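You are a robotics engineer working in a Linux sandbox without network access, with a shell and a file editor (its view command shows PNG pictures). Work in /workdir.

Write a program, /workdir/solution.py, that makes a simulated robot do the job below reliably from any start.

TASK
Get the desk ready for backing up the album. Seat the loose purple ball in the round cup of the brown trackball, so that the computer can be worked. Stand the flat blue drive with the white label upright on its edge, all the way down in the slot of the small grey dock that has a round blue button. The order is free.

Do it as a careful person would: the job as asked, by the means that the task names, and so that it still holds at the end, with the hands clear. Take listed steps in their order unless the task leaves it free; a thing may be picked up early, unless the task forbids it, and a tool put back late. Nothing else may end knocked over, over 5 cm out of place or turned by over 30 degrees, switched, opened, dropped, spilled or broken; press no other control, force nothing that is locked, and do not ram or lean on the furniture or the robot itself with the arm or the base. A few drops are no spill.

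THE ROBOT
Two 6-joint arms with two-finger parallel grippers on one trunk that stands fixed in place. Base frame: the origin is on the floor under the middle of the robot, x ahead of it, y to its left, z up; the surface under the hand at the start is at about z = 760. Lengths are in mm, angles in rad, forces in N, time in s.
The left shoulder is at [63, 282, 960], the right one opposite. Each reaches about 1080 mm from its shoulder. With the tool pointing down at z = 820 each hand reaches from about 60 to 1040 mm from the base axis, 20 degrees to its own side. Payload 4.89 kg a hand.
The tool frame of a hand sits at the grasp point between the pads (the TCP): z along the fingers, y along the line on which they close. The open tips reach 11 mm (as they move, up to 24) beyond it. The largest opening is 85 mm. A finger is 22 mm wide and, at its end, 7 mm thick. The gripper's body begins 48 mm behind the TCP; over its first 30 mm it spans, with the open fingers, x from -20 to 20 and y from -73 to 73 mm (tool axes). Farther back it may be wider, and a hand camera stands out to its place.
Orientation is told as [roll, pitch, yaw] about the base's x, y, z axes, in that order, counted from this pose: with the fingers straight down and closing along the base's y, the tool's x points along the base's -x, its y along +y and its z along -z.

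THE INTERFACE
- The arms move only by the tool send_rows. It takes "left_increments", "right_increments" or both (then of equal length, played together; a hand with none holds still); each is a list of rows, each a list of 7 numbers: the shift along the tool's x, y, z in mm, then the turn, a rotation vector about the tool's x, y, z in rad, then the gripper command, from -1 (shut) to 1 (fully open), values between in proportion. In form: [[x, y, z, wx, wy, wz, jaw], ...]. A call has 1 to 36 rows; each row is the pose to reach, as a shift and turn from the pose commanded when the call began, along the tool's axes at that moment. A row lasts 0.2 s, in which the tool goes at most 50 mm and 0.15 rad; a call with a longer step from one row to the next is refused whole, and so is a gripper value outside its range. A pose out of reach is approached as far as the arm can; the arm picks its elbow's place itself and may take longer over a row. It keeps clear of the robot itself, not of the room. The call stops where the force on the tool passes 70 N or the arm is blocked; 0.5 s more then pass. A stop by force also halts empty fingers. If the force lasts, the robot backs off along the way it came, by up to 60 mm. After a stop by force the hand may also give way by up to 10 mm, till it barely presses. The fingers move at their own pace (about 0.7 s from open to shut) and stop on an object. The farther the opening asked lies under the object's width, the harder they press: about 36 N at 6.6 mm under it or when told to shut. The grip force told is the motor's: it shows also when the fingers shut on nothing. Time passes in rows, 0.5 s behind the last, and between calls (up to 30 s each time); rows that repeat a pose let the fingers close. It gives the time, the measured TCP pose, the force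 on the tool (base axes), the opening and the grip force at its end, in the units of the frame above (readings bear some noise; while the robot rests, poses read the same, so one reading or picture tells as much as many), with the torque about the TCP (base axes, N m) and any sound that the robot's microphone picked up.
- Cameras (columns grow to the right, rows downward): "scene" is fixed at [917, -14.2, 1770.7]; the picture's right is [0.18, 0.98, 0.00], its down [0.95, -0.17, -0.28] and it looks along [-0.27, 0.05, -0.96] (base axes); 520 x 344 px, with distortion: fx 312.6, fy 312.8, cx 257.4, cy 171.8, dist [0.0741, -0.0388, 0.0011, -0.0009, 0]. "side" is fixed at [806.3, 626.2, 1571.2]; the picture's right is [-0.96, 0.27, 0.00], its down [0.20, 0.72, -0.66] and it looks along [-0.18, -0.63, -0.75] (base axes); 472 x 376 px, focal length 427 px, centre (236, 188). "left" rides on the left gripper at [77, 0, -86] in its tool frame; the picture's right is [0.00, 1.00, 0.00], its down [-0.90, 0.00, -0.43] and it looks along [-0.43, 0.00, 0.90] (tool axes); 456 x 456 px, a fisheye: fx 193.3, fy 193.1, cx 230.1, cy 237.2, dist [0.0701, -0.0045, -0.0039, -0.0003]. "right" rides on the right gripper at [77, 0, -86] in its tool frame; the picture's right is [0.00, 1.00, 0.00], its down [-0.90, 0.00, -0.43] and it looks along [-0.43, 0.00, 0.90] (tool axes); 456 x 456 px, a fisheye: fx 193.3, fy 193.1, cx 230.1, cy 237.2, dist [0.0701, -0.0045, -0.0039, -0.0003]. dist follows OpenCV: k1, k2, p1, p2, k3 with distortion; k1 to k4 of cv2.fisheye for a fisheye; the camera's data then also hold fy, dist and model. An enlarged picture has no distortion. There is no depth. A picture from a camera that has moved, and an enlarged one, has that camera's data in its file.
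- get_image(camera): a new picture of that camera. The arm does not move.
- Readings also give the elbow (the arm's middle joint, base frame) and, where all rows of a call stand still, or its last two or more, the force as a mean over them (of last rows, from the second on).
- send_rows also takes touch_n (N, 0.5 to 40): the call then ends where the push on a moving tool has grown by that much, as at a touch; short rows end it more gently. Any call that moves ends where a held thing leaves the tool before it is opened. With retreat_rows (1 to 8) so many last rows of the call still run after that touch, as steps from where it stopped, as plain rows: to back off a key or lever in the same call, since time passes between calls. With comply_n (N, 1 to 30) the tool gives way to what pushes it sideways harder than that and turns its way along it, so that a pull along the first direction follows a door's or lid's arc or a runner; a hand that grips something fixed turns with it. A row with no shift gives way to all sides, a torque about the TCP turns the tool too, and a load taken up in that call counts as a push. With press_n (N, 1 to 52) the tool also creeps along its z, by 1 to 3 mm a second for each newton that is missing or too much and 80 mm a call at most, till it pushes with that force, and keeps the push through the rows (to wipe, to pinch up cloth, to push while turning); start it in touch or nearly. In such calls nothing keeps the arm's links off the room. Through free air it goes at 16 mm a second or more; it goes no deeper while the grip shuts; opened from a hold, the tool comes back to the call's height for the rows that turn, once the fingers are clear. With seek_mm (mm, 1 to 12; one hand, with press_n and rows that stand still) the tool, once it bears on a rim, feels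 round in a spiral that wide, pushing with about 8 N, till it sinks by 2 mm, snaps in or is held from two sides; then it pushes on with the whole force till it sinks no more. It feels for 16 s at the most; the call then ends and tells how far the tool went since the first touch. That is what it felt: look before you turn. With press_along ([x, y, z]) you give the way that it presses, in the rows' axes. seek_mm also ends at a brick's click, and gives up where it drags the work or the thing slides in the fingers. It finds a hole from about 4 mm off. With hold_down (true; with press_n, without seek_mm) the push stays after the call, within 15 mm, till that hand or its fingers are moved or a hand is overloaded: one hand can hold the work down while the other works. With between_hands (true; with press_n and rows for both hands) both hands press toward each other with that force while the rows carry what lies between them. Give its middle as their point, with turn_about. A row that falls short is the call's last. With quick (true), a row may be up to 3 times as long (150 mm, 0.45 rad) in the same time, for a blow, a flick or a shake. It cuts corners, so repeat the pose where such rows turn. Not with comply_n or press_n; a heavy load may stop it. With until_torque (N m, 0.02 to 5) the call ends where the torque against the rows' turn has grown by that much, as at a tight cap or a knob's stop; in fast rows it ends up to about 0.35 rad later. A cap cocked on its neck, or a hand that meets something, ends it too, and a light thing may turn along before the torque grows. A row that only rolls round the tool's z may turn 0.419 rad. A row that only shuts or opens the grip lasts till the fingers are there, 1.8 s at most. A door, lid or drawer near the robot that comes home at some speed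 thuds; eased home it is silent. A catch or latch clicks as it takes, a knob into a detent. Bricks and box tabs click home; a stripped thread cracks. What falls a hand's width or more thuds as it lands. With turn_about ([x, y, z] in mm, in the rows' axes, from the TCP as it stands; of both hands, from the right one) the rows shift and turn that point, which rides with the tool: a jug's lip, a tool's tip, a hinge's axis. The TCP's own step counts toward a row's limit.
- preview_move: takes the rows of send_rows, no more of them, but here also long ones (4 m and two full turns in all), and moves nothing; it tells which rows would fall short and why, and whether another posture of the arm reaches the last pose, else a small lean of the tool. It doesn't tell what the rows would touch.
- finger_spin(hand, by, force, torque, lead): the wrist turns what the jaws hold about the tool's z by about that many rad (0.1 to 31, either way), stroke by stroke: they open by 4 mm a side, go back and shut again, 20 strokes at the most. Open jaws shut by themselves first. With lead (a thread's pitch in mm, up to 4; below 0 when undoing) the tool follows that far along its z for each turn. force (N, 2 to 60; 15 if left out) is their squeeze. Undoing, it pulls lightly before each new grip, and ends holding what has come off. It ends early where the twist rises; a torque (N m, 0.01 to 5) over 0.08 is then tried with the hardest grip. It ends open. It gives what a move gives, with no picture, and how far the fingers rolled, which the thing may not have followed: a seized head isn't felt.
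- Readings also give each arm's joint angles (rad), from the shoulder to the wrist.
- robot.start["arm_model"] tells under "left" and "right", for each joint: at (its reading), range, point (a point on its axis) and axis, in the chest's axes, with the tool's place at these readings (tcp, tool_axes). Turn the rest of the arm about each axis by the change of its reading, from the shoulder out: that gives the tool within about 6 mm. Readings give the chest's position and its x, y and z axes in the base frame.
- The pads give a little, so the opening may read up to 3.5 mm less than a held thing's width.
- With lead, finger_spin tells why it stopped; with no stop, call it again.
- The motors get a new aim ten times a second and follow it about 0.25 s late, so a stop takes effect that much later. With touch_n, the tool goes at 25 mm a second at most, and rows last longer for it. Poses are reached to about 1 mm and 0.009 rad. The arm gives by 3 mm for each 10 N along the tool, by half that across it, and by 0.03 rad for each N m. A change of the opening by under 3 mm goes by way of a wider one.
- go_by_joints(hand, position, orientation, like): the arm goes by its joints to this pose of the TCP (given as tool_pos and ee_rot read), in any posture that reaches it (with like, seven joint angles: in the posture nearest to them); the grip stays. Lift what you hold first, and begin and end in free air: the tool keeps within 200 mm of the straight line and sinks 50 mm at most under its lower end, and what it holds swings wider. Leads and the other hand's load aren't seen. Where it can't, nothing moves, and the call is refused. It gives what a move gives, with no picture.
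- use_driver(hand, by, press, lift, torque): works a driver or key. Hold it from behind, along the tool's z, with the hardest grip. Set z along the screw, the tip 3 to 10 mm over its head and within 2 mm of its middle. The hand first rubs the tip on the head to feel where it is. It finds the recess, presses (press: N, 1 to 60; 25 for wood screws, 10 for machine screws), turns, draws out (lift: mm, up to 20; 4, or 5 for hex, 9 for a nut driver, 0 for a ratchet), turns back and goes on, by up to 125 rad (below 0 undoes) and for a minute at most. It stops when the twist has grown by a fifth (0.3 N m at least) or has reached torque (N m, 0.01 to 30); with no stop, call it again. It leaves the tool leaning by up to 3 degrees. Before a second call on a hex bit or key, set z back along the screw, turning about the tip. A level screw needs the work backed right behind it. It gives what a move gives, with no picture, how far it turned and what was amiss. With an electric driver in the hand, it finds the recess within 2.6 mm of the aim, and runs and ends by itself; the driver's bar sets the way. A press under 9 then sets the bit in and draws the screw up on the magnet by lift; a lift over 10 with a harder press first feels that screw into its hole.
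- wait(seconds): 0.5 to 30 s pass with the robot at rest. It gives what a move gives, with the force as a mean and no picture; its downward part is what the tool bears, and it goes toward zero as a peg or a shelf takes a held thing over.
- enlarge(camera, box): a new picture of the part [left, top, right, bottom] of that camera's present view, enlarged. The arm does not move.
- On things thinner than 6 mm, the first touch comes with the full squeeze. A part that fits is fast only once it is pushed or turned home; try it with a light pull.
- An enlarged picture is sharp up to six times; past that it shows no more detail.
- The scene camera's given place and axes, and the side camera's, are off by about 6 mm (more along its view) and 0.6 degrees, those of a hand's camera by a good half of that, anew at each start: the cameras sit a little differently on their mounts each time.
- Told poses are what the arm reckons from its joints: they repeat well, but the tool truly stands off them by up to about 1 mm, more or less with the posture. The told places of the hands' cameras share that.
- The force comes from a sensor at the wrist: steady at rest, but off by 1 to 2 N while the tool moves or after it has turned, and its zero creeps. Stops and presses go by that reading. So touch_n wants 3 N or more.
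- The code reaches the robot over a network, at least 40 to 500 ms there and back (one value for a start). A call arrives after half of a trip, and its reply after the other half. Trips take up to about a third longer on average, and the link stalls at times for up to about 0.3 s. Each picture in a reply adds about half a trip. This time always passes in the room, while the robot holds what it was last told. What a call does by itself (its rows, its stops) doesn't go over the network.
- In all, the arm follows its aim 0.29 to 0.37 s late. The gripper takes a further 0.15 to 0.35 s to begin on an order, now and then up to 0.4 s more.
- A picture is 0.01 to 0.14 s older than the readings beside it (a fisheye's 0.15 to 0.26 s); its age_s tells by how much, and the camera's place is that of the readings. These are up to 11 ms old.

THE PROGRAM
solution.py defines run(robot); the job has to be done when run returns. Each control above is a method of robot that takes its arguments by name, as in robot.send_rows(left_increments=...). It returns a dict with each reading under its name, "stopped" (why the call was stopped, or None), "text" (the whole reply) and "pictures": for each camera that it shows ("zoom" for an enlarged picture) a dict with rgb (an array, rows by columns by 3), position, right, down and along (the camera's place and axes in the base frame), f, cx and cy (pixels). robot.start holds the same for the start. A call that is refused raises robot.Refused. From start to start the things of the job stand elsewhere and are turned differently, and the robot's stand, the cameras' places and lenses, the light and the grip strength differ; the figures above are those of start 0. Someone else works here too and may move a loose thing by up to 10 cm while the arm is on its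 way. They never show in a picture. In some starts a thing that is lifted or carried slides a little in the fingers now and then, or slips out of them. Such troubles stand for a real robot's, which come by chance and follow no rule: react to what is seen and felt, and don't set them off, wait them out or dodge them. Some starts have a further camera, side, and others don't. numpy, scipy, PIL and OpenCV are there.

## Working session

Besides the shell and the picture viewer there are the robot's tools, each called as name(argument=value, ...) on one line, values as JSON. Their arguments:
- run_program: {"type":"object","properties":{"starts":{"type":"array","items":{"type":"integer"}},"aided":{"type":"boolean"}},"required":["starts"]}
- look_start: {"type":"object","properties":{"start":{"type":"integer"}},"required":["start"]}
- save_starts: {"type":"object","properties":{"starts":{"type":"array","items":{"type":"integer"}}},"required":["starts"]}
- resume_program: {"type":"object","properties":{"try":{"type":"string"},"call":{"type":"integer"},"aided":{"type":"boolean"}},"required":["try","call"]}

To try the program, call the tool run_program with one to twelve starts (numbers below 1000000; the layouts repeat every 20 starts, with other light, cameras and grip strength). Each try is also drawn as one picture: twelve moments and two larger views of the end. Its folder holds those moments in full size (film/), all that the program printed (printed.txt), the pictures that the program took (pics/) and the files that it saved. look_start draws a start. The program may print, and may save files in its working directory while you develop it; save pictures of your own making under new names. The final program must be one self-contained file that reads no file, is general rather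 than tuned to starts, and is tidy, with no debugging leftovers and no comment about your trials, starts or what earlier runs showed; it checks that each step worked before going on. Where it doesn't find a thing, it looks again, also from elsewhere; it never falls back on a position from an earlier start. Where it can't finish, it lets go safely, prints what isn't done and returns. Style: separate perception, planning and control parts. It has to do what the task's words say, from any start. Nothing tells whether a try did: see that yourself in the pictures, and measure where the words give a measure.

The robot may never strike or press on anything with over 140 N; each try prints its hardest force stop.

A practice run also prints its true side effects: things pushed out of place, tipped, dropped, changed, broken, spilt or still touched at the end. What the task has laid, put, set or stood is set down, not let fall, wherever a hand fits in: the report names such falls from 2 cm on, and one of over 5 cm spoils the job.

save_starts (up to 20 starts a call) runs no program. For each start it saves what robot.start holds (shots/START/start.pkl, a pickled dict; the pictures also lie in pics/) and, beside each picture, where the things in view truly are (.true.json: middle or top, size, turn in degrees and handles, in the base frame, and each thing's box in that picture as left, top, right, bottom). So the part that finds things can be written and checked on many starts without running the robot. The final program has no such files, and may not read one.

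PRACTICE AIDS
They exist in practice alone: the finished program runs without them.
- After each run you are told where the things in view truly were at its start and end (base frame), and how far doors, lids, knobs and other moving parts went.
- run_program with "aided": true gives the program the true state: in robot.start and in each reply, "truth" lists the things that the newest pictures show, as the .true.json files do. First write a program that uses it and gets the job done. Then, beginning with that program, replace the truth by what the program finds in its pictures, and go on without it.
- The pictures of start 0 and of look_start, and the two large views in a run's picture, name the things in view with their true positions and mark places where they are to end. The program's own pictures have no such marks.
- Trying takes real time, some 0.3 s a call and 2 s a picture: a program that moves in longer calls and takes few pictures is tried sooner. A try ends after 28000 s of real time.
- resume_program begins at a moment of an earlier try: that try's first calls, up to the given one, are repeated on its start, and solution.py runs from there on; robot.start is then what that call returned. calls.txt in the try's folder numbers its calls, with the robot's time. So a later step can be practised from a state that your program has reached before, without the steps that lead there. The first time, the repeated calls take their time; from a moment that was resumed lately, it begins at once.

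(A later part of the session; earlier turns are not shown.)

run_program(starts=[10,11,12,13,14,15], aided=true)

```text
start 10: the program ran to its end; ended at 472 s after 152 calls; force stops 0; side effects: none; picture: runs/011_start10/film.png
truly, at the start (base frame, mm): trackball ball middle [567.0, 365.0, 787.0], turned -12.0 degrees; trackball cup top [903.0, 305.0, 768.0], turned -90.0 degrees; backup drive middle [986.0, 65.0, 765.0], turned -94.0 degrees; drive dock bay top [916.0, -160.0, 773.0], turned -90.0 degrees; tape play key middle [558.0, -172.0, 810.0], slid to -0.0 (shut 0.0, open 3.0); tape rewind key middle [558.0, -128.0, 810.0], slid to -0.0 (shut 0.0, open 3.0); tape stop key middle [558.0, -216.0, 810.0], slid to -0.0 (shut 0.0, open 3.0); tape eject key middle [601.0, -224.0, 815.0], turned to -0.0 degrees (shut 0.0, open 12.0); cassette lid middle [652.0, -172.0, 815.0], turned to 0.3 degrees (shut 0.0, open 100.0); cassette player middle [662.0, -172.0, 787.0], turned -90.0 degrees; cassette middle [590.0, 20.0, 766.0], turned -83.0 degrees; cassette middle [710.0, 10.0, 766.0], turned -102.0 degrees; copy button middle [874.0, -132.0, 808.0], slid to -0.0 (shut 0.0, open 2.0); drive dock middle [900.0, -160.0, 783.0], turned -90.0 degrees; main click button middle [857.0, 333.0, 776.0], slid to -0.0 (shut 0.0, open 1.0); menu click button middle [860.0, 271.0, 776.0], slid to -0.0 (shut 0.0, open 1.0)
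truly, at the end (base frame, mm): trackball ball middle [903.0, 305.0, 795.0], turned -20.0 degrees; trackball cup top [903.0, 305.0, 768.0], turned -90.0 degrees; backup drive middle [917.0, -160.0, 823.0], turned -90.0 degrees; drive dock bay top [916.0, -160.0, 773.0], turned -90.0 degrees; tape stop key middle [558.0, -216.0, 810.0], slid to -0.0 (shut 0.0, open 3.0); tape play key middle [558.0, -172.0, 810.0], slid to -0.0 (shut 0.0, open 3.0); tape eject key middle [601.0, -224.0, 815.0], turned to -0.0 degrees (shut 0.0, open 12.0); tape rewind key middle [558.0, -128.0, 810.0], slid to -0.0 (shut 0.0, open 3.0); cassette lid middle [652.0, -172.0, 815.0], turned to 0.3 degrees (shut 0.0, open 100.0); cassette player middle [662.0, -172.0, 787.0], turned -90.0 degrees
truly, parts that move: tape play key slides from 0 (shut) to 3 (open) mm: -0 at the start, -0 to -0 on the way, -0 at the end; tape rewind key slides from 0 (shut) to 3 (open) mm: -0 at the start, -0 to -0 on the way, -0 at the end; tape stop key slides from 0 (shut) to 3 (open) mm: -0 at the start, -0 to -0 on the way, -0 at the end; tape eject key turns from 0 (shut) to 12 (open) degrees: -0 at the start, -0 to -0 on the way, -0 at the end; cassette lid turns from 0 (shut) to 100 (open) degrees: 0.3 at the start, 0.3 to 0.3 on the way, 0.3 at the end; copy button slides from 0 (shut) to 2 (open) mm: -0 at the start, -0 to -0 on the way, -0 at the end; main click button slides from 0 (shut) to 1 (open) mm: -0 at the start, -0 to -0 on the way, -0 at the end; menu click button slides from 0 (shut) to 1 (open) mm: -0 at the start, -0 to -0 on the way, -0 at the end
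239 Setback: the fingers shut to 0 mm instead of 70 mm.
353 Setback: what the right hand held has slipped out.
472 Done: the ball and the drive are seated.

start 11: the program ran to its end; ended at 227 s after 84 calls; force stops 0; side effects: none; picture: runs/011_start11/film.png
truly, at the start (base frame, mm): trackball ball middle [570.0, 369.0, 787.0], turned -76.0 degrees; trackball cup top [853.0, 255.0, 768.0], turned -90.0 degrees; backup drive middle [853.0, -51.0, 765.0], turned 59.0 degrees; drive dock bay top [866.0, -210.0, 773.0], turned -90.0 degrees; cassette lid middle [602.0, -222.0, 815.0], turned to 0.3 degrees (shut 0.0, open 100.0); tape eject key middle [551.0, -274.0, 815.0], turned to -0.0 degrees (shut 0.0, open 12.0); tape play key middle [508.0, -222.0, 810.0], slid to -0.0 (shut 0.0, open 3.0); tape rewind key middle [508.0, -178.0, 810.0], slid to -0.0 (shut 0.0, open 3.0); tape stop key middle [508.0, -266.0, 810.0], slid to -0.0 (shut 0.0, open 3.0); cassette player middle [612.0, -222.0, 787.0], turned -90.0 degrees; cassette middle [540.0, -30.0, 766.0], turned -83.0 degrees; cassette middle [660.0, -40.0, 766.0], turned -102.0 degrees; main click button middle [807.0, 283.0, 776.0], slid to -0.0 (shut 0.0, open 1.0); menu click button middle [810.0, 221.0, 776.0], slid to -0.0 (shut 0.0, open 1.0); keypad enter key middle [838.0, 512.0, 767.0], slid to -0.0 (shut 0.0, open 1.0); trackpad click plate middle [886.0, 415.0, 768.0], slid to -0.0 (shut 0.0, open 1.0)
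truly, at the end (base frame, mm): trackball ball middle [853.0, 255.0, 795.0], turned -87.0 degrees; trackball cup top [853.0, 255.0, 768.0], turned -90.0 degrees; backup drive middle [867.0, -211.0, 823.0], turned -90.0 degrees; drive dock bay top [866.0, -210.0, 773.0], turned -90.0 degrees; tape stop key middle [508.0, -266.0, 810.0], slid to -0.0 (shut 0.0, open 3.0); tape play key middle [508.0, -222.0, 810.0], slid to -0.0 (shut 0.0, open 3.0); tape eject key middle [551.0, -274.0, 815.0], turned to -0.0 degrees (shut 0.0, open 12.0); tape rewind key middle [508.0, -178.0, 810.0], slid to -0.0 (shut 0.0, open 3.0); cassette lid middle [602.0, -222.0, 815.0], turned to 0.3 degrees (shut 0.0, open 100.0); cassette player middle [612.0, -222.0, 787.0], turned -90.0 degrees; cassette middle [540.0, -30.0, 766.0], turned -83.0 degrees
truly, parts that move: cassette lid turns from 0 (shut) to 100 (open) degrees: 0.3 at the start, 0.3 to 0.3 on the way, 0.3 at the end; tape eject key turns from 0 (shut) to 12 (open) degrees: -0 at the start, -0 to -0 on the way, -0 at the end; tape play key slides from 0 (shut) to 3 (open) mm: -0 at the start, -0 to -0 on the way, -0 at the end; tape rewind key slides from 0 (shut) to 3 (open) mm: -0 at the start, -0 to -0 on the way, -0 at the end; tape stop key slides from 0 (shut) to 3 (open) mm: -0 at the start, -0 to -0 on the way, -0 at the end; main click button slides from 0 (shut) to 1 (open) mm: -0 at the start, -0 to -0 on the way, -0 at the end; menu click button slides from 0 (shut) to 1 (open) mm: -0 at the start, -0 to -0 on the way, -0 at the end; keypad enter key slides from 0 (shut) to 1 (open) mm: -0 at the start, -0 to -0 on the way, -0 at the end
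227 Done: the ball and the drive are seated.

start 12: the program ran to its end; ended at 400 s after 153 calls; force stops 0; side effects: none; picture: runs/011_start12/film.png
truly, at the start (base frame, mm): trackball ball middle [633.0, 184.0, 787.0], turned -64.0 degrees; trackball cup top [853.0, 205.0, 768.0], turned -90.0 degrees; backup drive middle [934.0, -9.0, 765.0], turned -130.0 degrees; drive dock bay top [866.0, -260.0, 773.0], turned -90.0 degrees; cassette lid middle [602.0, -272.0, 815.0], turned to 0.3 degrees (shut 0.0, open 100.0); cassette player middle [612.0, -272.0, 787.0], turned -90.0 degrees; copy button middle [824.0, -232.0, 808.0], slid to -0.0 (shut 0.0, open 2.0); tape eject key middle [551.0, -324.0, 815.0], turned to -0.0 degrees (shut 0.0, open 12.0); tape play key middle [508.0, -272.0, 810.0], slid to -0.0 (shut 0.0, open 3.0); tape rewind key middle [508.0, -228.0, 810.0], slid to -0.0 (shut 0.0, open 3.0); drive dock middle [850.0, -260.0, 783.0], turned -90.0 degrees; tape stop key middle [508.0, -316.0, 810.0], slid to -0.0 (shut 0.0, open 3.0); cassette middle [660.0, -90.0, 766.0], turned -102.0 degrees; player lead middle [853.0, -347.0, 766.0]; cassette middle [540.0, -80.0, 766.0], turned -83.0 degrees; dock lead middle [945.0, -297.0, 767.0]
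truly, at the end (base frame, mm): trackball ball middle [853.0, 205.0, 795.0], turned -60.0 degrees; trackball cup top [853.0, 205.0, 768.0], turned -90.0 degrees; backup drive middle [867.0, -260.0, 823.0], turned -90.0 degrees; drive dock bay top [866.0, -260.0, 773.0], turned -90.0 degrees; tape play key middle [508.0, -272.0, 810.0], slid to -0.0 (shut 0.0, open 3.0); tape stop key middle [508.0, -316.0, 810.0], slid to -0.0 (shut 0.0, open 3.0); tape rewind key middle [508.0, -228.0, 810.0], slid to -0.0 (shut 0.0, open 3.0); tape eject key middle [551.0, -324.0, 815.0], turned to -0.0 degrees (shut 0.0, open 12.0); cassette lid middle [602.0, -272.0, 815.0], turned to 0.3 degrees (shut 0.0, open 100.0); cassette player middle [612.0, -272.0, 787.0], turned -90.0 degrees; cassette middle [540.0, -80.0, 766.0], turned -83.0 degrees; cassette middle [660.0, -90.0, 766.0], turned -102.0 degrees
truly, parts that move: cassette lid turns from 0 (shut) to 100 (open) degrees: 0.3 at the start, 0.3 to 0.3 on the way, 0.3 at the end; copy button slides from 0 (shut) to 2 (open) mm: -0 at the start, -0 to -0 on the way, -0 at the end; tape eject key turns from 0 (shut) to 12 (open) degrees: -0 at the start, -0 to -0 on the way, -0 at the end; tape play key slides from 0 (shut) to 3 (open) mm: -0 at the start, -0 to -0 on the way, -0 at the end; tape rewind key slides from 0 (shut) to 3 (open) mm: -0 at the start, -0 to -0 on the way, -0 at the end; tape stop key slides from 0 (shut) to 3 (open) mm: -0 at the start, -0 to -0 on the way, -0 at the end; main click button slides from 0 (shut) to 1 (open) mm: -0 at the start, -0 to -0 on the way, -0 at the end; menu click button slides from 0 (shut) to 1 (open) mm: -0 at the start, -0 to -0 on the way, -0 at the end
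160 Setback: what the left hand held has slipped out.
273 Setback: what the right hand held has slipped out.
400 Done: the ball and the drive are seated.

start 13: the program ran to its end; ended at 263 s after 92 calls; force stops 0; side effects: none; picture: runs/011_start13/film.png
truly, at the start (base frame, mm): trackball ball middle [512.0, 360.0, 787.0], turned -15.0 degrees; trackball cup top [853.0, 255.0, 768.0], turned -90.0 degrees; backup drive middle [985.0, -109.0, 765.0], turned 159.0 degrees; drive dock bay top [866.0, -210.0, 773.0], turned -90.0 degrees; cassette lid middle [602.0, -222.0, 815.0], turned to 0.3 degrees (shut 0.0, open 100.0); tape eject key middle [551.0, -274.0, 815.0], turned to -0.0 degrees (shut 0.0, open 12.0); cassette player middle [612.0, -222.0, 787.0], turned -90.0 degrees; tape stop key middle [508.0, -266.0, 810.0], slid to -0.0 (shut 0.0, open 3.0); tape play key middle [508.0, -222.0, 810.0], slid to -0.0 (shut 0.0, open 3.0); tape rewind key middle [508.0, -178.0, 810.0], slid to -0.0 (shut 0.0, open 3.0); drive dock middle [850.0, -210.0, 783.0], turned -90.0 degrees; main click button middle [807.0, 283.0, 776.0], slid to -0.0 (shut 0.0, open 1.0); player lead middle [853.0, -297.0, 766.0]; menu click button middle [810.0, 221.0, 776.0], slid to -0.0 (shut 0.0, open 1.0); cassette middle [660.0, -40.0, 766.0], turned -102.0 degrees; trackball middle [848.0, 252.0, 776.0], turned -88.0 degrees
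truly, at the end (base frame, mm): trackball ball middle [853.0, 255.0, 795.0], turned -27.0 degrees; trackball cup top [853.0, 255.0, 768.0], turned -90.0 degrees; backup drive middle [866.0, -210.0, 823.0], turned -90.0 degrees; drive dock bay top [866.0, -210.0, 773.0], turned -90.0 degrees; tape stop key middle [508.0, -266.0, 810.0], slid to -0.0 (shut 0.0, open 3.0); tape play key middle [508.0, -222.0, 810.0], slid to -0.0 (shut 0.0, open 3.0); tape eject key middle [551.0, -274.0, 815.0], turned to -0.0 degrees (shut 0.0, open 12.0); tape rewind key middle [508.0, -178.0, 810.0], slid to -0.0 (shut 0.0, open 3.0); cassette lid middle [602.0, -222.0, 815.0], turned to 0.3 degrees (shut 0.0, open 100.0); cassette player middle [612.0, -222.0, 787.0], turned -90.0 degrees; cassette middle [540.0, -30.0, 766.0], turned -83.0 degrees
truly, parts that move: cassette lid turns from 0 (shut) to 100 (open) degrees: 0.3 at the start, 0.3 to 0.3 on the way, 0.3 at the end; tape eject key turns from 0 (shut) to 12 (open) degrees: -0 at the start, -0 to -0 on the way, -0 at the end; tape stop key slides from 0 (shut) to 3 (open) mm: -0 at the start, -0 to -0 on the way, -0 at the end; tape play key slides from 0 (shut) to 3 (open) mm: -0 at the start, -0 to -0 on the way, -0 at the end; tape rewind key slides from 0 (shut) to 3 (open) mm: -0 at the start, -0 to -0 on the way, -0 at the end; main click button slides from 0 (shut) to 1 (open) mm: -0 at the start, -0 to -0 on the way, -0 at the end; menu click button slides from 0 (shut) to 1 (open) mm: -0 at the start, -0 to -0 on the way, -0 at the end; highest c key turns from 0 (shut) to 3 (open) degrees: -0 at the start, -0 to -0 on the way, -0 at the end
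263 Done: the ball and the drive are seated.

start 14: the program ran to its end; ended at 299 s after 113 calls; force stops 0; side effects: none; picture: runs/011_start14/film.png
truly, at the start (base frame, mm): trackball ball middle [578.0, 298.0, 787.0], turned 11.0 degrees; trackball cup top [803.0, 205.0, 768.0], turned -90.0 degrees; backup drive middle [944.0, 11.0, 765.0], turned -12.0 degrees; drive dock bay top [816.0, -260.0, 773.0], turned -90.0 degrees; cassette lid middle [552.0, -272.0, 815.0], turned to 0.3 degrees (shut 0.0, open 100.0); tape rewind key middle [458.0, -228.0, 810.0], slid to -0.0 (shut 0.0, open 3.0); cassette player middle [562.0, -272.0, 787.0], turned -90.0 degrees; tape play key middle [458.0, -272.0, 810.0], slid to -0.0 (shut 0.0, open 3.0); tape eject key middle [501.0, -324.0, 815.0], turned to -0.0 degrees (shut 0.0, open 12.0); cassette middle [610.0, -90.0, 766.0], turned -102.0 degrees; tape stop key middle [458.0, -316.0, 810.0], slid to -0.0 (shut 0.0, open 3.0); main click button middle [757.0, 233.0, 776.0], slid to -0.0 (shut 0.0, open 1.0); trackpad click plate middle [836.0, 365.0, 768.0], slid to -0.0 (shut 0.0, open 1.0); copy button middle [774.0, -232.0, 808.0], slid to -0.0 (shut 0.0, open 2.0); cassette middle [490.0, -80.0, 766.0], turned -83.0 degrees; trackpad middle [838.0, 365.0, 765.0], turned -90.0 degrees
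truly, at the end (base frame, mm): trackball ball middle [803.0, 205.0, 795.0], turned -3.0 degrees; trackball cup top [803.0, 205.0, 768.0], turned -90.0 degrees; backup drive middle [816.0, -260.0, 823.0], turned -90.0 degrees; drive dock bay top [816.0, -260.0, 773.0], turned -90.0 degrees; tape play key middle [458.0, -272.0, 810.0], slid to -0.0 (shut 0.0, open 3.0); tape stop key middle [458.0, -316.0, 810.0], slid to -0.0 (shut 0.0, open 3.0); tape rewind key middle [458.0, -228.0, 810.0], slid to -0.0 (shut 0.0, open 3.0); tape eject key middle [501.0, -324.0, 815.0], turned to -0.0 degrees (shut 0.0, open 12.0); cassette lid middle [552.0, -272.0, 815.0], turned to 0.3 degrees (shut 0.0, open 100.0); cassette player middle [562.0, -272.0, 787.0], turned -90.0 degrees; cassette middle [490.0, -80.0, 766.0], turned -83.0 degrees; cassette middle [610.0, -90.0, 766.0], turned -102.0 degrees
truly, parts that move: cassette lid turns from 0 (shut) to 100 (open) degrees: 0.3 at the start, 0.3 to 0.3 on the way, 0.3 at the end; tape rewind key slides from 0 (shut) to 3 (open) mm: -0 at the start, -0 to -0 on the way, -0 at the end; tape play key slides from 0 (shut) to 3 (open) mm: -0 at the start, -0 to -0 on the way, -0 at the end; tape eject key turns from 0 (shut) to 12 (open) degrees: -0 at the start, -0 to -0 on the way, -0 at the end; tape stop key slides from 0 (shut) to 3 (open) mm: -0 at the start, -0 to -0 on the way, -0 at the end; main click button slides from 0 (shut) to 1 (open) mm: -0 at the start, -0 to -0 on the way, -0 at the end; trackpad click plate slides from 0 (shut) to 1 (open) mm: -0 at the start, -0 to -0 on the way, -0 at the end; copy button slides from 0 (shut) to 2 (open) mm: -0 at the start, -0 to -0 on the way, -0 at the end
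148 Setback: something is in the fingers' way to the drive.
299 Done: the ball and the drive are seated.

start 15: the program ran to its end; ended at 509 s after 171 calls; force stops 0; side effects: none; picture: runs/011_start15/film.png
truly, at the start (base frame, mm): trackball ball middle [543.0, 244.0, 787.0], turned 142.0 degrees; trackball cup top [803.0, 255.0, 768.0], turned -90.0 degrees; backup drive middle [752.0, 19.0, 765.0], turned 167.0 degrees; drive dock bay top [816.0, -210.0, 773.0], turned -90.0 degrees; cassette lid middle [552.0, -222.0, 815.0], turned to 0.3 degrees (shut 0.0, open 100.0); tape rewind key middle [458.0, -178.0, 810.0], slid to -0.0 (shut 0.0, open 3.0); tape play key middle [458.0, -222.0, 810.0], slid to -0.0 (shut 0.0, open 3.0); tape eject key middle [501.0, -274.0, 815.0], turned to -0.0 degrees (shut 0.0, open 12.0); cassette player middle [562.0, -222.0, 787.0], turned -90.0 degrees; tape stop key middle [458.0, -266.0, 810.0], slid to -0.0 (shut 0.0, open 3.0); main click button middle [757.0, 283.0, 776.0], slid to -0.0 (shut 0.0, open 1.0); keypad enter key middle [788.0, 512.0, 767.0], slid to -0.0 (shut 0.0, open 1.0); trackpad click plate middle [836.0, 415.0, 768.0], slid to -0.0 (shut 0.0, open 1.0); keypad full-stop key middle [788.0, 531.0, 767.0], slid to -0.0 (shut 0.0, open 1.0); keypad tab key middle [806.0, 513.0, 767.0], slid to -0.0 (shut 0.0, open 1.0); trackpad middle [838.0, 415.0, 765.0], turned -90.0 degrees
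truly, at the end (base frame, mm): trackball ball middle [803.0, 255.0, 795.0], turned 145.0 degrees; trackball cup top [803.0, 255.0, 768.0], turned -90.0 degrees; backup drive middle [817.0, -210.0, 823.0], turned -90.0 degrees; drive dock bay top [816.0, -210.0, 773.0], turned -90.0 degrees; tape stop key middle [458.0, -266.0, 810.0], slid to -0.0 (shut 0.0, open 3.0); tape play key middle [458.0, -222.0, 810.0], slid to -0.0 (shut 0.0, open 3.0); tape eject key middle [501.0, -274.0, 815.0], turned to -0.0 degrees (shut 0.0, open 12.0); tape rewind key middle [458.0, -178.0, 810.0], slid to -0.0 (shut 0.0, open 3.0); cassette lid middle [552.0, -222.0, 815.0], turned to 0.3 degrees (shut 0.0, open 100.0); cassette player middle [562.0, -222.0, 787.0], turned -90.0 degrees; cassette middle [490.0, -30.0, 766.0], turned -83.0 degrees; cassette middle [610.0, -40.0, 766.0], turned -102.0 degrees
truly, parts that move: cassette lid turns from 0 (shut) to 100 (open) degrees: 0.3 at the start, 0.3 to 0.3 on the way, 0.3 at the end; tape rewind key slides from 0 (shut) to 3 (open) mm: -0 at the start, -0 to -0 on the way, -0 at the end; tape play key slides from 0 (shut) to 3 (open) mm: -0 at the start, -0 to -0 on the way, -0 at the end; tape eject key turns from 0 (shut) to 12 (open) degrees: -0 at the start, -0 to -0 on the way, -0 at the end; tape stop key slides from 0 (shut) to 3 (open) mm: -0 at the start, -0 to -0 on the way, -0 at the end; main click button slides from 0 (shut) to 1 (open) mm: -0 at the start, -0 to -0 on the way, -0 at the end; keypad enter key slides from 0 (shut) to 1 (open) mm: -0 at the start, -0 to -0 on the way, -0 at the end; trackpad click plate slides from 0 (shut) to 1 (open) mm: -0 at the start, -0 to -0 on the way, -0 at the end
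234 Setback: what the right hand held has slipped out.
348 Setback: what the right hand held has slipped out.
508 Done: the ball and the drive are seated.
```

```bash
cd /workdir && ls && ls dev runs && wc -l src/* && cat dev/build.sh dev/brief.sh dev/resume.py dev/notes.py
```

```text
dev
pics
runs
shots
solution.py
src
start0
dev:
brief.sh
build.sh
e1.py
e2.py
e3.py
e4.py
kin.py
lib0.py
lib1.py
load.py
m0.png
m1.png
m2.png
m3.png
mont.py
moved.txt
notes.py
pv.py
q1.py
q2.py
q3.py
q4.py
q5.py
q6.py
resume.py
src_v1
summ.py
t.png
t2.png
t3.png
t_ball.py
t_bare.py
t_coarse.py
t_cue.py
t_fine.py
t_map.py
t_plan.py
tile.py

runs:
002_start0
003_start19
004_start20
004_start21
004_start22
004_start23
004_start24
004_start25
004_start26
004_start27
004_start28
004_start29
005_start19
006_start0
006_start1
006_start19
006_start2
007_start10
007_start3
007_start4
007_start5
007_start6
007_start7
007_start8
007_start9
008_start4
009_start4
010_start8
011_start10
011_start11
011_start12
011_start13
011_start14
011_start15
   91 src/a_head.py
  370 src/b_see.py
  436 src/c_plan.py
  119 src/d_control.py
  389 src/e_job.py
 1405 total
#!/bin/sh
# usage: build.sh dev|final
cd /workdir
if [ "$1" = final ]; then cat src/[a-e]_*.py | grep -v '^ *note(' > solution.py; else cat src/[a-e]_*.py dev/notes.py > solution.py; fi
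python3 -m py_compile solution.py && rm -rf __pycache__ && wc -l solution.py
#!/bin/sh
# usage: brief.sh runprefix [pattern]
for d in /workdir/runs/$1*; do echo "== $d"; grep -E "${2:-Setback|Done|Not done|Traceback|Error| plan |leant|held|inserted|pushed|seated|still there|fixture|desk touch|laid|ball down}" $(ls $d/log.txt 2>/dev/null || echo $d/printed.txt) | cut -c1-210; done
# usage: resume.py tryfolder [extra.py]  -> solution.py that can be resumed
import sys,pickle,base64,zlib,subprocess,numpy as np
subprocess.run(['dev/build.sh','dev'])
st=pickle.load(open(f"shots/{int(sys.argv[1].split('start')[1])%20}/start.pkl",'rb'))
st.pop('truth',None)
for p in st['pictures'].values(): p['rgb']=np.zeros_like(p['rgb'])
blob=base64.b64encode(zlib.compress(pickle.dumps(st)))
open('solution.py','a').write(f'''
import pickle,base64,zlib
class _Proxy:
    def __init__(s,r): s._r=r; s.start=pickle.loads(zlib.decompress(base64.b64decode({blob!r})))
    def __getattr__(s,k): return getattr(s._r,k)
def resumed(robot):
    place=Workplace(_Proxy(robot)); r=robot.wait(seconds=0.5)
    for h in place.hands.values(): h.read(r); h.opening=WIDEST if h.gap>80 else 0.0
    return place
def run(robot):
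    place=resumed(robot); recover(place)
    print(carry_out(place,DriveTask(place),4))
'''+(open(sys.argv[2]).read() if len(sys.argv)>2 else ''))


# ---- development log ----
import time as _time
np.set_printoptions(precision=2, suppress=True, linewidth=220)
_T = {'t': 0}
_print = print
def _log(*a):
    with open('log.txt', 'a') as f: _print(*a, file=f)
def print(*a):
    _log(*a); _print(f"{_T['t']:.0f}", *a)
def _fmt(a):
    if isinstance(a, Pose):
        return f"<{a.p.round(1)} yaw {np.degrees(a.yaw):.1f}>"
    if isinstance(a, Move):
        return f"{a.kind}({_fmt(a.hold)} room {a.room:.0f} to {_fmt(a.target)})"
    if isinstance(a, Press):
        return f"Press({a.side} {np.degrees(a.lean):.0f})"
    if isinstance(a, Pinch):
        return f"P({a.side} {np.degrees(a.lean):.0f} c{a.camera})"
    if isinstance(a, (float, np.floating)):
        return f"{a:.2f}"
    return str(a)
def note(tag, *a):
    if tag == 'play':
        h, r, poses, opt = a; _T['t'] = r['time']
        extra = [l for l in r['text'].split('\n') if not l.startswith(('left', 'right', 'chest', 'time', 'stopped in row', 'hardest'))]
        s, t = h.pose.gap_to(poses[-1])
        _log(f"   . {r['time']:.1f} {h.side[0]} n{len(poses)} {opt or ''} {h.pose.p.round(1)} err {s:.1f} {t:.3f} gap {h.gap} f {r[h.side+'_wrist_force']}", (r['stopped'] or '')[:110], extra or '')
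    elif tag == 'picture':
        if 'truth' in a[0]:
            _log('   = truth', [(t['name'][-5:], t['centre'], t['yaw'], t.get('tilt')) for t in a[0]['truth'] if t['name'] in ('backup drive', 'trackball ball')])
    else:
        _log(f"{_T['t']:.0f}", tag, *map(_fmt, a))
```

```bash
cd /workdir && cat src/a_head.py src/b_see.py
```

```text
"""Seat the ball in the trackball's cup and stand the drive in the dock's slot.

Parts: geometry, perception (pictures to poses), planning (poses to paths), control (paths
to robot calls) and the job, which strings them together. Lengths in mm, angles in rad.
"""
from collections import namedtuple
from contextlib import suppress
from functools import partial
from itertools import product

import cv2
import numpy as np
from scipy.optimize import least_squares
from scipy.spatial.transform import Rotation

# Sizes of the things. The drive's frame: x to its plug, z out of its label, origin in its
# middle. The dock's: x to the side that the label must face, origin in the slot's mouth.
DESK_Z = 760.0
BALL_RADIUS = 27.5
CUP_RIM, CUP_FLOOR = 31.0, 8.0
DRIVE_LENGTH, DRIVE_WIDTH, DRIVE_THICKNESS = 100.0, 70.0, 9.5
DOCK_HEIGHT, SLOT_DEPTH = 46.0, 33.0
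CLUTTER_HEIGHT = 62.0

# The gripper: its widest opening, half a finger's width, and where along z the pads hold.
WIDEST, HALF_FINGER, PAD_MIDDLE = 85.0, 11.0, 12.0

# ======================================================================================
# Geometry
# ======================================================================================

X, Y, UP = np.eye(3)
TOOL_DOWN = np.diag([-1.0, 1.0, -1.0])


def unit(v):
    return v / np.linalg.norm(v, axis=-1, keepdims=True)


def turned(rotation_vector):
    return Rotation.from_rotvec(rotation_vector).as_matrix()


def bearing(v):
    return float(np.arctan2(v[1], v[0]))


def level_distance(a, b):
    return float(np.hypot(a[0] - b[0], a[1] - b[1]))


class Pose:
    """A place p and axes R (columns); a @ b chains two poses."""

    def __init__(self, p=(0, 0, 0), R=np.eye(3)):
        self.p, self.R = np.array(p, float), np.array(R, float)

    @staticmethod
    def level(x, y, z, yaw=0.0):
        return Pose((x, y, z), turned(UP * yaw))

    def __matmul__(self, other):
        return Pose(self.R @ other.p + self.p, self.R @ other.R)

    def __call__(self, points):
        return np.asarray(points, float) @ self.R.T + self.p

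    def inverse(self):
        return Pose(-self.R.T @ self.p, self.R.T)

    def shifted(self, shift):
        return Pose(self.p + shift, self.R)

    def nudged(self, step):
        """Shifted by step[:3] and turned by step[3:], both in the pose's own axes."""
        return self @ Pose(step[:3], turned(step[3:]))

    def step_to(self, other):
        local = self.inverse() @ other
        return np.r_[local.p, Rotation.from_matrix(local.R).as_rotvec()]

    def gap_to(self, other):
        """Distance and angle to another pose."""
        step = self.step_to(other)
        return float(np.linalg.norm(step[:3])), float(np.linalg.norm(step[3:]))

    @property
    def yaw(self):
        return bearing(self.R[:, 0])


# ======================================================================================
# Perception
# ======================================================================================

def camera_pose(picture):
    axes = np.stack([picture["right"], picture["down"], picture["along"]], 1)
    return Pose(picture["position"], Rotation.from_matrix(axes).as_matrix())


def to_pixels(picture, local):
    """Pixels of points given in the camera's own frame; NaN for those out of its field."""
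    x, y, z = np.moveaxis(local, -1, 0)
    k = picture.get("dist")
    if picture.get("model") == "fisheye":
        r = np.hypot(x, y) + 1e-9
        t = np.arctan2(r, z)
        scale = t * np.polyval([k[3], k[2], k[1], k[0], 1], t * t) / r
        a, b, seen = x * scale, y * scale, t < 1.08
    else:
        a, b = x / np.maximum(z, 1), y / np.maximum(z, 1)
        r2 = a * a + b * b
        seen = (z > 1) & (r2 < (9.0 if k is None else 1.7))
        if k is not None:
            scale = np.polyval([k[4], k[1], k[0], 1], r2)
            a, b = (a * scale + 2 * k[2] * a * b + k[3] * (r2 + 2 * a * a),
                    b * scale + 2 * k[3] * a * b + k[2] * (r2 + 2 * b * b))
    pixels = np.stack([picture["cx"] + picture["f"] * a,
                       picture["cy"] + picture.get("fy", picture["f"]) * b], -1)
    return np.where(seen[..., None], pixels, np.nan)


class View:
    """One picture with its camera's pose, corrected by the known error of the mount."""

    def __init__(self, picture, mount_error=np.zeros(6)):
        self.picture = picture
        self.told = camera_pose(picture)
        self.camera = self.told.nudged(mount_error)
        self.rgb = cv2.GaussianBlur(np.asarray(picture["rgb"], np.float32), (0, 0), 0.7)

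    def project(self, points, camera=None):
        return to_pixels(self.picture, (camera or self.camera).inverse()(points))

    def sample(self, pixels):
        """Colours at a 2-D array of pixels, and which of them lie in the picture."""
        pixels = np.nan_to_num(pixels, nan=-9.0).astype(np.float32)
        height, width = self.rgb.shape[:2]
        inside = ((pixels >= 0) & (pixels <= [width - 1, height - 1])).all(-1)
        return cv2.remap(self.rgb, pixels, None, cv2.INTER_LINEAR,
                         borderMode=cv2.BORDER_REPLICATE), inside

    def rectify(self, plane, half, cell):
        """The picture laid on a plane's xy: rows go along its x, columns along its y."""
        x, y = plane_grid(half, cell)
        return self.sample(self.project(plane(np.stack([x, y, 0 * x], -1))))


def plane_grid(half, cell):
    n = int(half / cell)
    return np.mgrid[-n:n + 1, -n:n + 1] * float(cell)


def cue(rgb, name):
    """A measure of brightness or hue that depends little on how strong the light is."""
    r, g, b = np.moveaxis(np.log(rgb + 10), -1, 0)
    return {"light": lambda: (r + g + b) / 3, "blue": lambda: b - r,
            "brown": lambda: r - b, "purple": lambda: (r + b) / 2 - g - 0.3 * np.abs(b - r)}[name]()


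class Box(namedtuple("Box", "x0 x1 y0 y1")):
    def covers(self, x, y):
        return (x > self.x0) & (x < self.x1) & (y > self.y0) & (y < self.y1)

    def grown(self, by):
        return Box(self.x0 - by, self.x1 + by, self.y0 - by, self.y1 + by)

    def border(self):
        """Points along the border, and the outward direction at each."""
        xs = np.linspace(self.x0 + 2, self.x1 - 2, int((self.x1 - self.x0) / 2.5))
        ys = np.linspace(self.y0 + 2, self.y1 - 2, int((self.y1 - self.y0) / 2.5))
        rows = [(x, y, 0, 0, s, 0) for y, s in ((self.y0, -1), (self.y1, 1)) for x in xs]
        rows += [(x, y, 0, s, 0, 0) for x, s in ((self.x0, -1), (self.x1, 1)) for y in ys]
        return np.hsplit(np.array(rows, float), 2)


class Disc(namedtuple("Disc", "x y radius")):
    def covers(self, x, y):
        return np.hypot(x - self.x, y - self.y) < self.radius

    def border(self):
        angles = np.linspace(0, 2 * np.pi, int(self.radius * 3), endpoint=False)
        outward = np.stack([np.cos(angles), np.sin(angles), 0 * angles], 1)
        return outward * self.radius + [self.x, self.y, 0], outward


# A Pattern tells how a cue varies over an area, as a sum of (shape, amount); a picture that
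# varies by less than `faint` there counts less. An Edge is a shape's border, with the cue that
# falls (sign -1) or rises (+1) outward across it; with no cue, any change of colour will do.
# A Model has both, in a plane that lies `face` above the thing's origin, which rests `rest`
# above the desk. Its edges are drawn flat, or are the outline of a sphere or of a slab.
Pattern = namedtuple("Pattern", "cue area paint faint")
Edge = namedtuple("Edge", "shape cue sign")
Model = namedtuple("Model", "name radius rest face period patterns edges body")

LABEL, CASE = Box(-43.1, 27.1, -30.2, 30.2), Box(-50, 50, -35, 35)
SLOT, DOCK_TOP, BUTTON = Box(-7, 7, -37, 37), Box(-29, 61, -55, 55), Disc(42.5, -28, 7)
BALL_DISC, CUP_HOLE, CUP_RING = Disc(0, 0, BALL_RADIUS), Disc(0, 0, 30), Disc(0, 0, 37)

DRIVE = Model("drive", 70, DRIVE_THICKNESS / 2, DRIVE_THICKNESS / 2, 2 * np.pi,
              [Pattern("light", CASE, [(LABEL, 1), (Box(8, 19, -18, 18), -0.3)], 0.08),
               Pattern("blue", CASE.grown(6), [(CASE, 1), (LABEL, -1)], 0.05)],
              [Edge(LABEL, None, 0)], "flat")
DRIVE_BACK = DRIVE._replace(
    period=np.pi, patterns=[Pattern("blue", CASE.grown(10), [(CASE, 1)], 0.1)],
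    edges=[Edge(CASE, "blue", -1)], body="slab")
DOCKED_DRIVE = DRIVE._replace(patterns=[
    Pattern("light", Box(-50, 12, -35, 35), [(LABEL, 1)], 0.08),
    Pattern("blue", Box(-50, 12, -35, 35), [(LABEL, -1)], 0.05)])
DOCK = Model("dock", 82, DOCK_HEIGHT, 0, 2 * np.pi,
             [Pattern("light", Box(-25, 57, -50, 50),
                      [(SLOT, -1), (Box(11.5, 15, -27, 27), 0.5), (Box(23.5, 27, -19, 19), 0.4),
                       (BUTTON, 0.2)], 0.04),
              Pattern("blue", Box(10, 57, -50, 50), [(BUTTON, 1)], 0.02)],
             [Edge(SLOT, "light", 1), Edge(DOCK_TOP, None, 0)], "flat")
CUP = Model("cup", 56, CUP_RIM, 0, 0,
            [Pattern("light", Disc(0, 0, 52), [(CUP_HOLE, -0.6), (CUP_RING, -0.4)], 0.1),
             Pattern("brown", Disc(0, 0, 52), [(CUP_RING, -1)], 0.05)],
            [Edge(CUP_RING, None, 0)], "flat")
BALL = Model("ball", 42, BALL_RADIUS, 0, 0,
             [Pattern("purple", Disc(0, 0, 40), [(BALL_DISC, 1)], 0.12)],
             [Edge(BALL_DISC, "purple", -1)], "sphere")


def pattern_scores(image, pattern, radius, cell, yaw):
    """Normalised correlation of a rectified cue with the pattern, turned by yaw."""
    x, y = plane_grid(radius, cell)
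    area, paint = 0.0, 0.0
    for dx, dy in product(np.array([-1, 0, 1]) * cell / 3, repeat=2):
        u = np.cos(yaw) * (x + dx) + np.sin(yaw) * (y + dy)
        v = np.cos(yaw) * (y + dy) - np.sin(yaw) * (x + dx)
        area = area + pattern.area.covers(u, v)
        paint = paint + sum(amount * shape.covers(u, v) for shape, amount in pattern.paint)
    weight = area / area.sum()
    paint = paint - (weight * paint).sum()
    paint = paint / np.sqrt((weight * paint ** 2).sum())
    match, mean, square = (cv2.filter2D(a, -1, b.astype(np.float32)) for a, b in
                           ((image, weight * paint), (image, weight), (image ** 2, weight)))
    return match / np.sqrt(np.maximum(square - mean ** 2, 0) + pattern.faint ** 2)


def detect(view, model, around, half, cell, turn_by=np.pi, count=1):
    """The best (score, pose) of a model that lies in the plane of `around`, near that pose."""
    rgb, inside = view.rectify(around.nudged([0, 0, model.face, 0, 0, 0]), half + model.radius, cell)
    cues = [cue(rgb, pattern.cue) for pattern in model.patterns]
    turn_by = min(turn_by, model.period / 2)
    yaws = np.linspace(-turn_by, turn_by, 2 * int(np.ceil(turn_by / (0.06 * cell))) + 1)
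    scores = np.array([np.mean([pattern_scores(image, pattern, model.radius, cell, yaw)
                                for image, pattern in zip(cues, model.patterns)], 0) for yaw in yaws])
    x, y = plane_grid(half + model.radius, cell)
    core = np.ones((int(model.radius / cell),) * 2, np.uint8)
    allowed = (cv2.erode(inside.astype(np.uint8), core) > 0) & (np.maximum(abs(x), abs(y)) <= half)
    best = np.where(allowed, scores.max(0), -1)
    found = []
    for _ in range(count):
        at = np.unravel_index(best.argmax(), best.shape)
        yaw = yaws[scores[:, at[0], at[1]].argmax()]
        found.append((float(best[at]), around @ Pose.level(x[at], y[at], 0, yaw)))
        best[np.hypot(x - x[at], y - y[at]) < model.radius] = -1
    return found


def outline(model, edge, pose, camera):
    """An edge's points and outward directions in the base frame, as a camera sees it."""
    points, outward = edge.shape.border()
    if model.body == "slab":
        side_shows = ((pose.inverse()(camera.p) - points) * outward).sum(1) > 0
        points = points - np.outer(side_shows, UP * 2 * model.face)
    if model.body == "sphere":
        sight = camera.p - pose.p
        sine = edge.shape.radius / np.linalg.norm(sight)
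        across = unit(np.cross(sight, camera.R[:, 0]))
        axes = np.stack([np.cross(across, unit(sight)), across, unit(sight)], 1)
        pose, points = Pose(pose.p + sight * sine ** 2, axes), points * np.sqrt(1 - sine ** 2)
    return pose(points + UP * model.face), outward @ pose.R.T


def trace_edge(view, camera, edge, points, outward, reach):
    """Looks across an edge at each point: the pixel found, the way across (per mm), a weight."""
    along = np.cross(outward, np.cross(outward[0], outward[len(outward) // 2 + len(outward) // 4]))
    offsets = np.arange(-reach - 0.3, reach + 0.31, 0.1)
    rgb, inside = 0.0, True
    for side in np.linspace(-1, 1, 5):
        strip = (points + side * unit(along))[:, None] + offsets[:, None] * outward[:, None]
        colours, seen = view.sample(view.project(strip, camera))
        rgb, inside = rgb + colours / 5, inside & seen.all(1)
    brightness = rgb.mean(-1)
    values = (rgb if edge.cue is None else brightness[..., None] if edge.cue == "light"
              else cue(rgb, edge.cue)[..., None])
    slope = values[:, 6:] - values[:, :-6]
    slope = np.linalg.norm(slope, axis=-1) if edge.cue is None else edge.sign * slope[..., 0]
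    if edge.cue in (None, "light"):
        slope = slope / (brightness.mean(1, keepdims=True) + 10)
    offsets = offsets[3:-3]
    peak = (slope * (1 - 0.3 * (offsets / reach) ** 2)).argmax(1)
    strength = slope[np.arange(len(peak)), peak]
    near = np.abs(offsets - offsets[peak][:, None]) < 0.55
    mass = np.maximum(slope - 0.7 * strength[:, None], 0) * near + 1e-9
    found = points + outward * ((mass * offsets).sum(1) / mass.sum(1))[:, None]
    pixels = view.project(found, camera)
    tangent = unit(view.project(found + unit(along), camera) - pixels)
    across = tangent[:, ::-1] * [1, -1]
    across /= picture_scale(view, points)
    weight = np.clip(strength / 0.08, 0, 1) * inside * (peak > 0) * (peak < len(offsets) - 1)
    return np.nan_to_num(pixels), np.nan_to_num(across), weight


def picture_scale(view, points):
    """Pixels to the mm at these points."""
    return view.picture["f"] / np.linalg.norm(points.mean(0) - view.camera.p)


Fit = namedtuple("Fit", "pose mount_error support")


def fit_edges(views, model, pose, play, mount_error=None, seen_at=None):
    """Refines a pose till the model's edges lie on those in the views.

    `play` is the uncertainty of each of the pose's six freedoms. Given a mount_error, that is
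    fitted too, with a small error of the arm for each view; `seen_at` then holds the pose that
    each view gave alone. The support is the share of edge points that agree, in the worst view.
    """
    spread = np.array(play, float)
    if mount_error is not None:
        spread = np.r_[spread, 3.0, 3.0, 5.0, [0.005] * 3, ([0.3] * 3 + [0.001] * 3) * len(views)]
    free = spread > 0

    def unpack(x):
        full = np.zeros(len(spread))
        full[free] = x * spread[free]
        if mount_error is None:
            return pose.nudged(full), None, [view.camera for view in views]
        mount = mount_error + full[6:12]
        return pose.nudged(full[:6]), mount, [view.told.nudged(mount + wobble) for view, wobble
                                              in zip(views, full[12:].reshape(-1, 6))]

    def each_edge(x, poses=None):
        placed, _, cameras = unpack(x)
        return [(view, camera, edge, *outline(model, edge, where, camera))
                for view, camera, where in zip(views, cameras, poses or [placed] * len(views))
                for edge in model.edges]

    def misses(x, traces):
        return np.concatenate([np.nan_to_num(((view.project(points, camera) - pixels) * across).sum(1))
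                               for (view, camera, _, points, _), (pixels, across, _)
                               in zip(each_edge(x), traces)])

    x = np.zeros(free.sum())
    for reach, poses in ((3.0, seen_at), (2.0, None), (1.2, None), (1.2, None)):
        traces = [trace_edge(*edge, reach) for edge in each_edge(x, poses)]
        trust = np.concatenate([trace[2] for trace in traces])
        for width in (reach, reach / 2, reach / 4):
            weight = trust / (1 + (misses(x, traces) / width) ** 2) / 0.4
            x = least_squares(lambda v: np.r_[weight * misses(v, traces), v], x,
                              method="lm", max_nfev=3 * len(x)).x
    agree = (np.abs(misses(x, traces)) < 0.6) & (trust > 0.3)
    return Fit(*unpack(x)[:2], float(agree.reshape(len(views), -1).mean(1).min()))


def find_clutter(view, middle, half, cell):
    """Marks the cells of the desk that show long, sharp edges, or aren't in the picture."""
    rgb, inside = view.rectify(middle, half, cell)
    layers = [cue(rgb, "light"), 2.5 * cue(rgb, "blue"), 1.7 * cue(rgb, "purple")]
    x, y = plane_grid(30, cell)
    strongest = 0.0
    for yaw in np.arange(24) * np.pi / 24:
        along, across = np.cos(yaw) * x + np.sin(yaw) * y, np.cos(yaw) * y - np.sin(yaw) * x
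        kernel = across * np.exp(-across ** 2 / 18 - (along / 25) ** 4)
        kernel = (2 * kernel / np.abs(kernel).sum()).astype(np.float32)
        strongest = np.maximum(strongest, sum(cv2.filter2D(a, -1, kernel) ** 2 for a in layers))
    count, blobs, stats, _ = cv2.connectedComponentsWithStats((strongest > 0.21 ** 2).astype(np.uint8))
    real = (stats[:, 2:4].max(1) * cell > 40) & np.isin(np.arange(count), blobs[strongest > 0.27 ** 2])
    return real[blobs] | ~inside


def locate(view, model, around, half, turn_by=np.pi, play=(5, 5, 1, 0, 0, 0.1)):
    """The exact pose of a thing near `around` in a close view, or None if it isn't there."""
    score, pose = detect(view, model, Pose.level(*around.p, around.yaw), half, 1.5, turn_by)[0]
    if score < 0.4:
        return None
    if model.name == "drive":
        return locate_lying_drive(view, model, pose)
    fit = fit_edges([view], model, pose, play[:5] + (play[5] if model.period else 0,))
    note("locate", model.name, score, fit.support, fit.pose)
    return fit.pose if fit.support > 0.55 else None


def fit_drive(view, face, guesses, half):
    """The drive's pose, free in all six ways, from whichever guess fits best; or None."""
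    found = sorted((detect(view, face, guess, half, 1.5, 0)[0] for guess in guesses),
                   key=lambda item: -item[0])
    starts = [pose for score, pose in found[:5] if score > 0.4]
    starts += [pose.nudged([along, 0, 0, 0, 0, 0])
               for pose in starts[:1] for along in (5, -5, 10, -10)]
    best = Fit(None, None, 0.8)
    for pose in starts:
        if best.support < 0.93:
            for _ in range(2):
                fit = fit_edges([view], face, pose, (5, 5, 10, 0.2, 0.2, 0.1))
                pose = fit.pose
            note("fit drive", face.body, found[0][0], fit.support, pose, np.degrees(np.arccos(pose.R[2, 2])))
            best = max(best, fit, key=lambda item: item.support)
    return best.pose


def locate_lying_drive(view, face, guess):
    """Refines a level guess; the drive may also lie on something, or lean on it."""
    sight = (view.camera.p - guess.p) / (view.camera.p - guess.p)[2]

    def raised(pose, rise):
        return pose.shifted(sight * (DESK_Z + face.rest + rise - pose.p[2]))
    others = [raised(guess, rise).nudged([0, 0, 0, tilt * np.cos(way), tilt * np.sin(way), 0])
              for tilt, rise in ((0.25, 10), (0.5, 20), (0.75, 28))
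              for way in np.arange(8) * np.pi / 4]
    others += [raised(guess, rise) for rise in (12, 30, 50)]
    pose = fit_drive(view, face, [guess], 3) or fit_drive(view, face, others, 12)
    if pose and pose.R[2, 2] > np.cos(0.05) and abs(pose.p[2] - DESK_Z - face.rest) < 4.5:
        return Pose.level(*((pose.p + raised(pose, 0).p) / 2)[:2], DESK_Z + face.rest, pose.yaw)
    return pose


def locate_held_drive(view, tool, grip):
    """The drive's pose in the tool's frame; it may have slid, or swung round the pads."""
    pads = Pose((0, 0, PAD_MIDDLE))
    swung = [tool @ pads.nudged([0, 0, 0, 0, swing, 0]) @ pads.inverse() @ grip @ Pose(UP * depth)
             for swing in np.radians(np.arange(-60, 61, 10)) for depth in (-8, 0, 8)]
    pose = fit_drive(view, DRIVE, [tool @ grip], 33) or fit_drive(view, DRIVE, swung, 24)
    note("held", pose and grip.step_to(tool.inverse() @ pose))
    return pose and tool.inverse() @ pose


def locate_held_ball(view, tool, nominal):
    """The ball's middle in the tool's frame; the nominal one if the fingers hide too much."""
    fit = fit_edges([view], BALL, detect(view, BALL, tool @ Pose(nominal), 15, 1.5)[0][1],
                    (5, 1, 5, 0, 0, 0))
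    note("held ball", fit.support, tool.inverse()(fit.pose.p) - nominal)
    return tool.inverse()(fit.pose.p) if fit.support > 0.4 else nominal


def still_there(view, model, pose, share):
    """Whether that share of a partly hidden thing's edges shows where they were."""
    fit = fit_edges([view], model, pose, (1, 1, 0.5, 0, 0, 0))
    note("still there", model.name, fit.support, fit.pose.p - pose.p)
    return fit.support > share


def ball_is_seated(view, seat):
    score, pose = detect(view, BALL, Pose(seat), 15, 1.5)[0]
    fit = fit_edges([view], BALL, pose, (3, 3, 5, 0, 0, 0))
    note("ball seated", score, fit.support, fit.pose.p - seat)
    return score > 0.45 and level_distance(fit.pose.p, seat) < 5 and fit.pose.p[2] < seat[2] + 6


def drive_is_seated(view, seat):
    score, pose = detect(view, DOCKED_DRIVE, seat, 24, 1.5, 0.1)[0]
    fit = fit_edges([view], DOCKED_DRIVE, pose, (5, 2, 1.5, 0.03, 0.05, 0.03))
    step = seat.step_to(fit.pose)
    note("drive seated", score, fit.support, step)
    return score > 0.5 and fit.support > 0.5 and abs(step[0]) < 4 and abs(step[3:]).max() < 0.15
```

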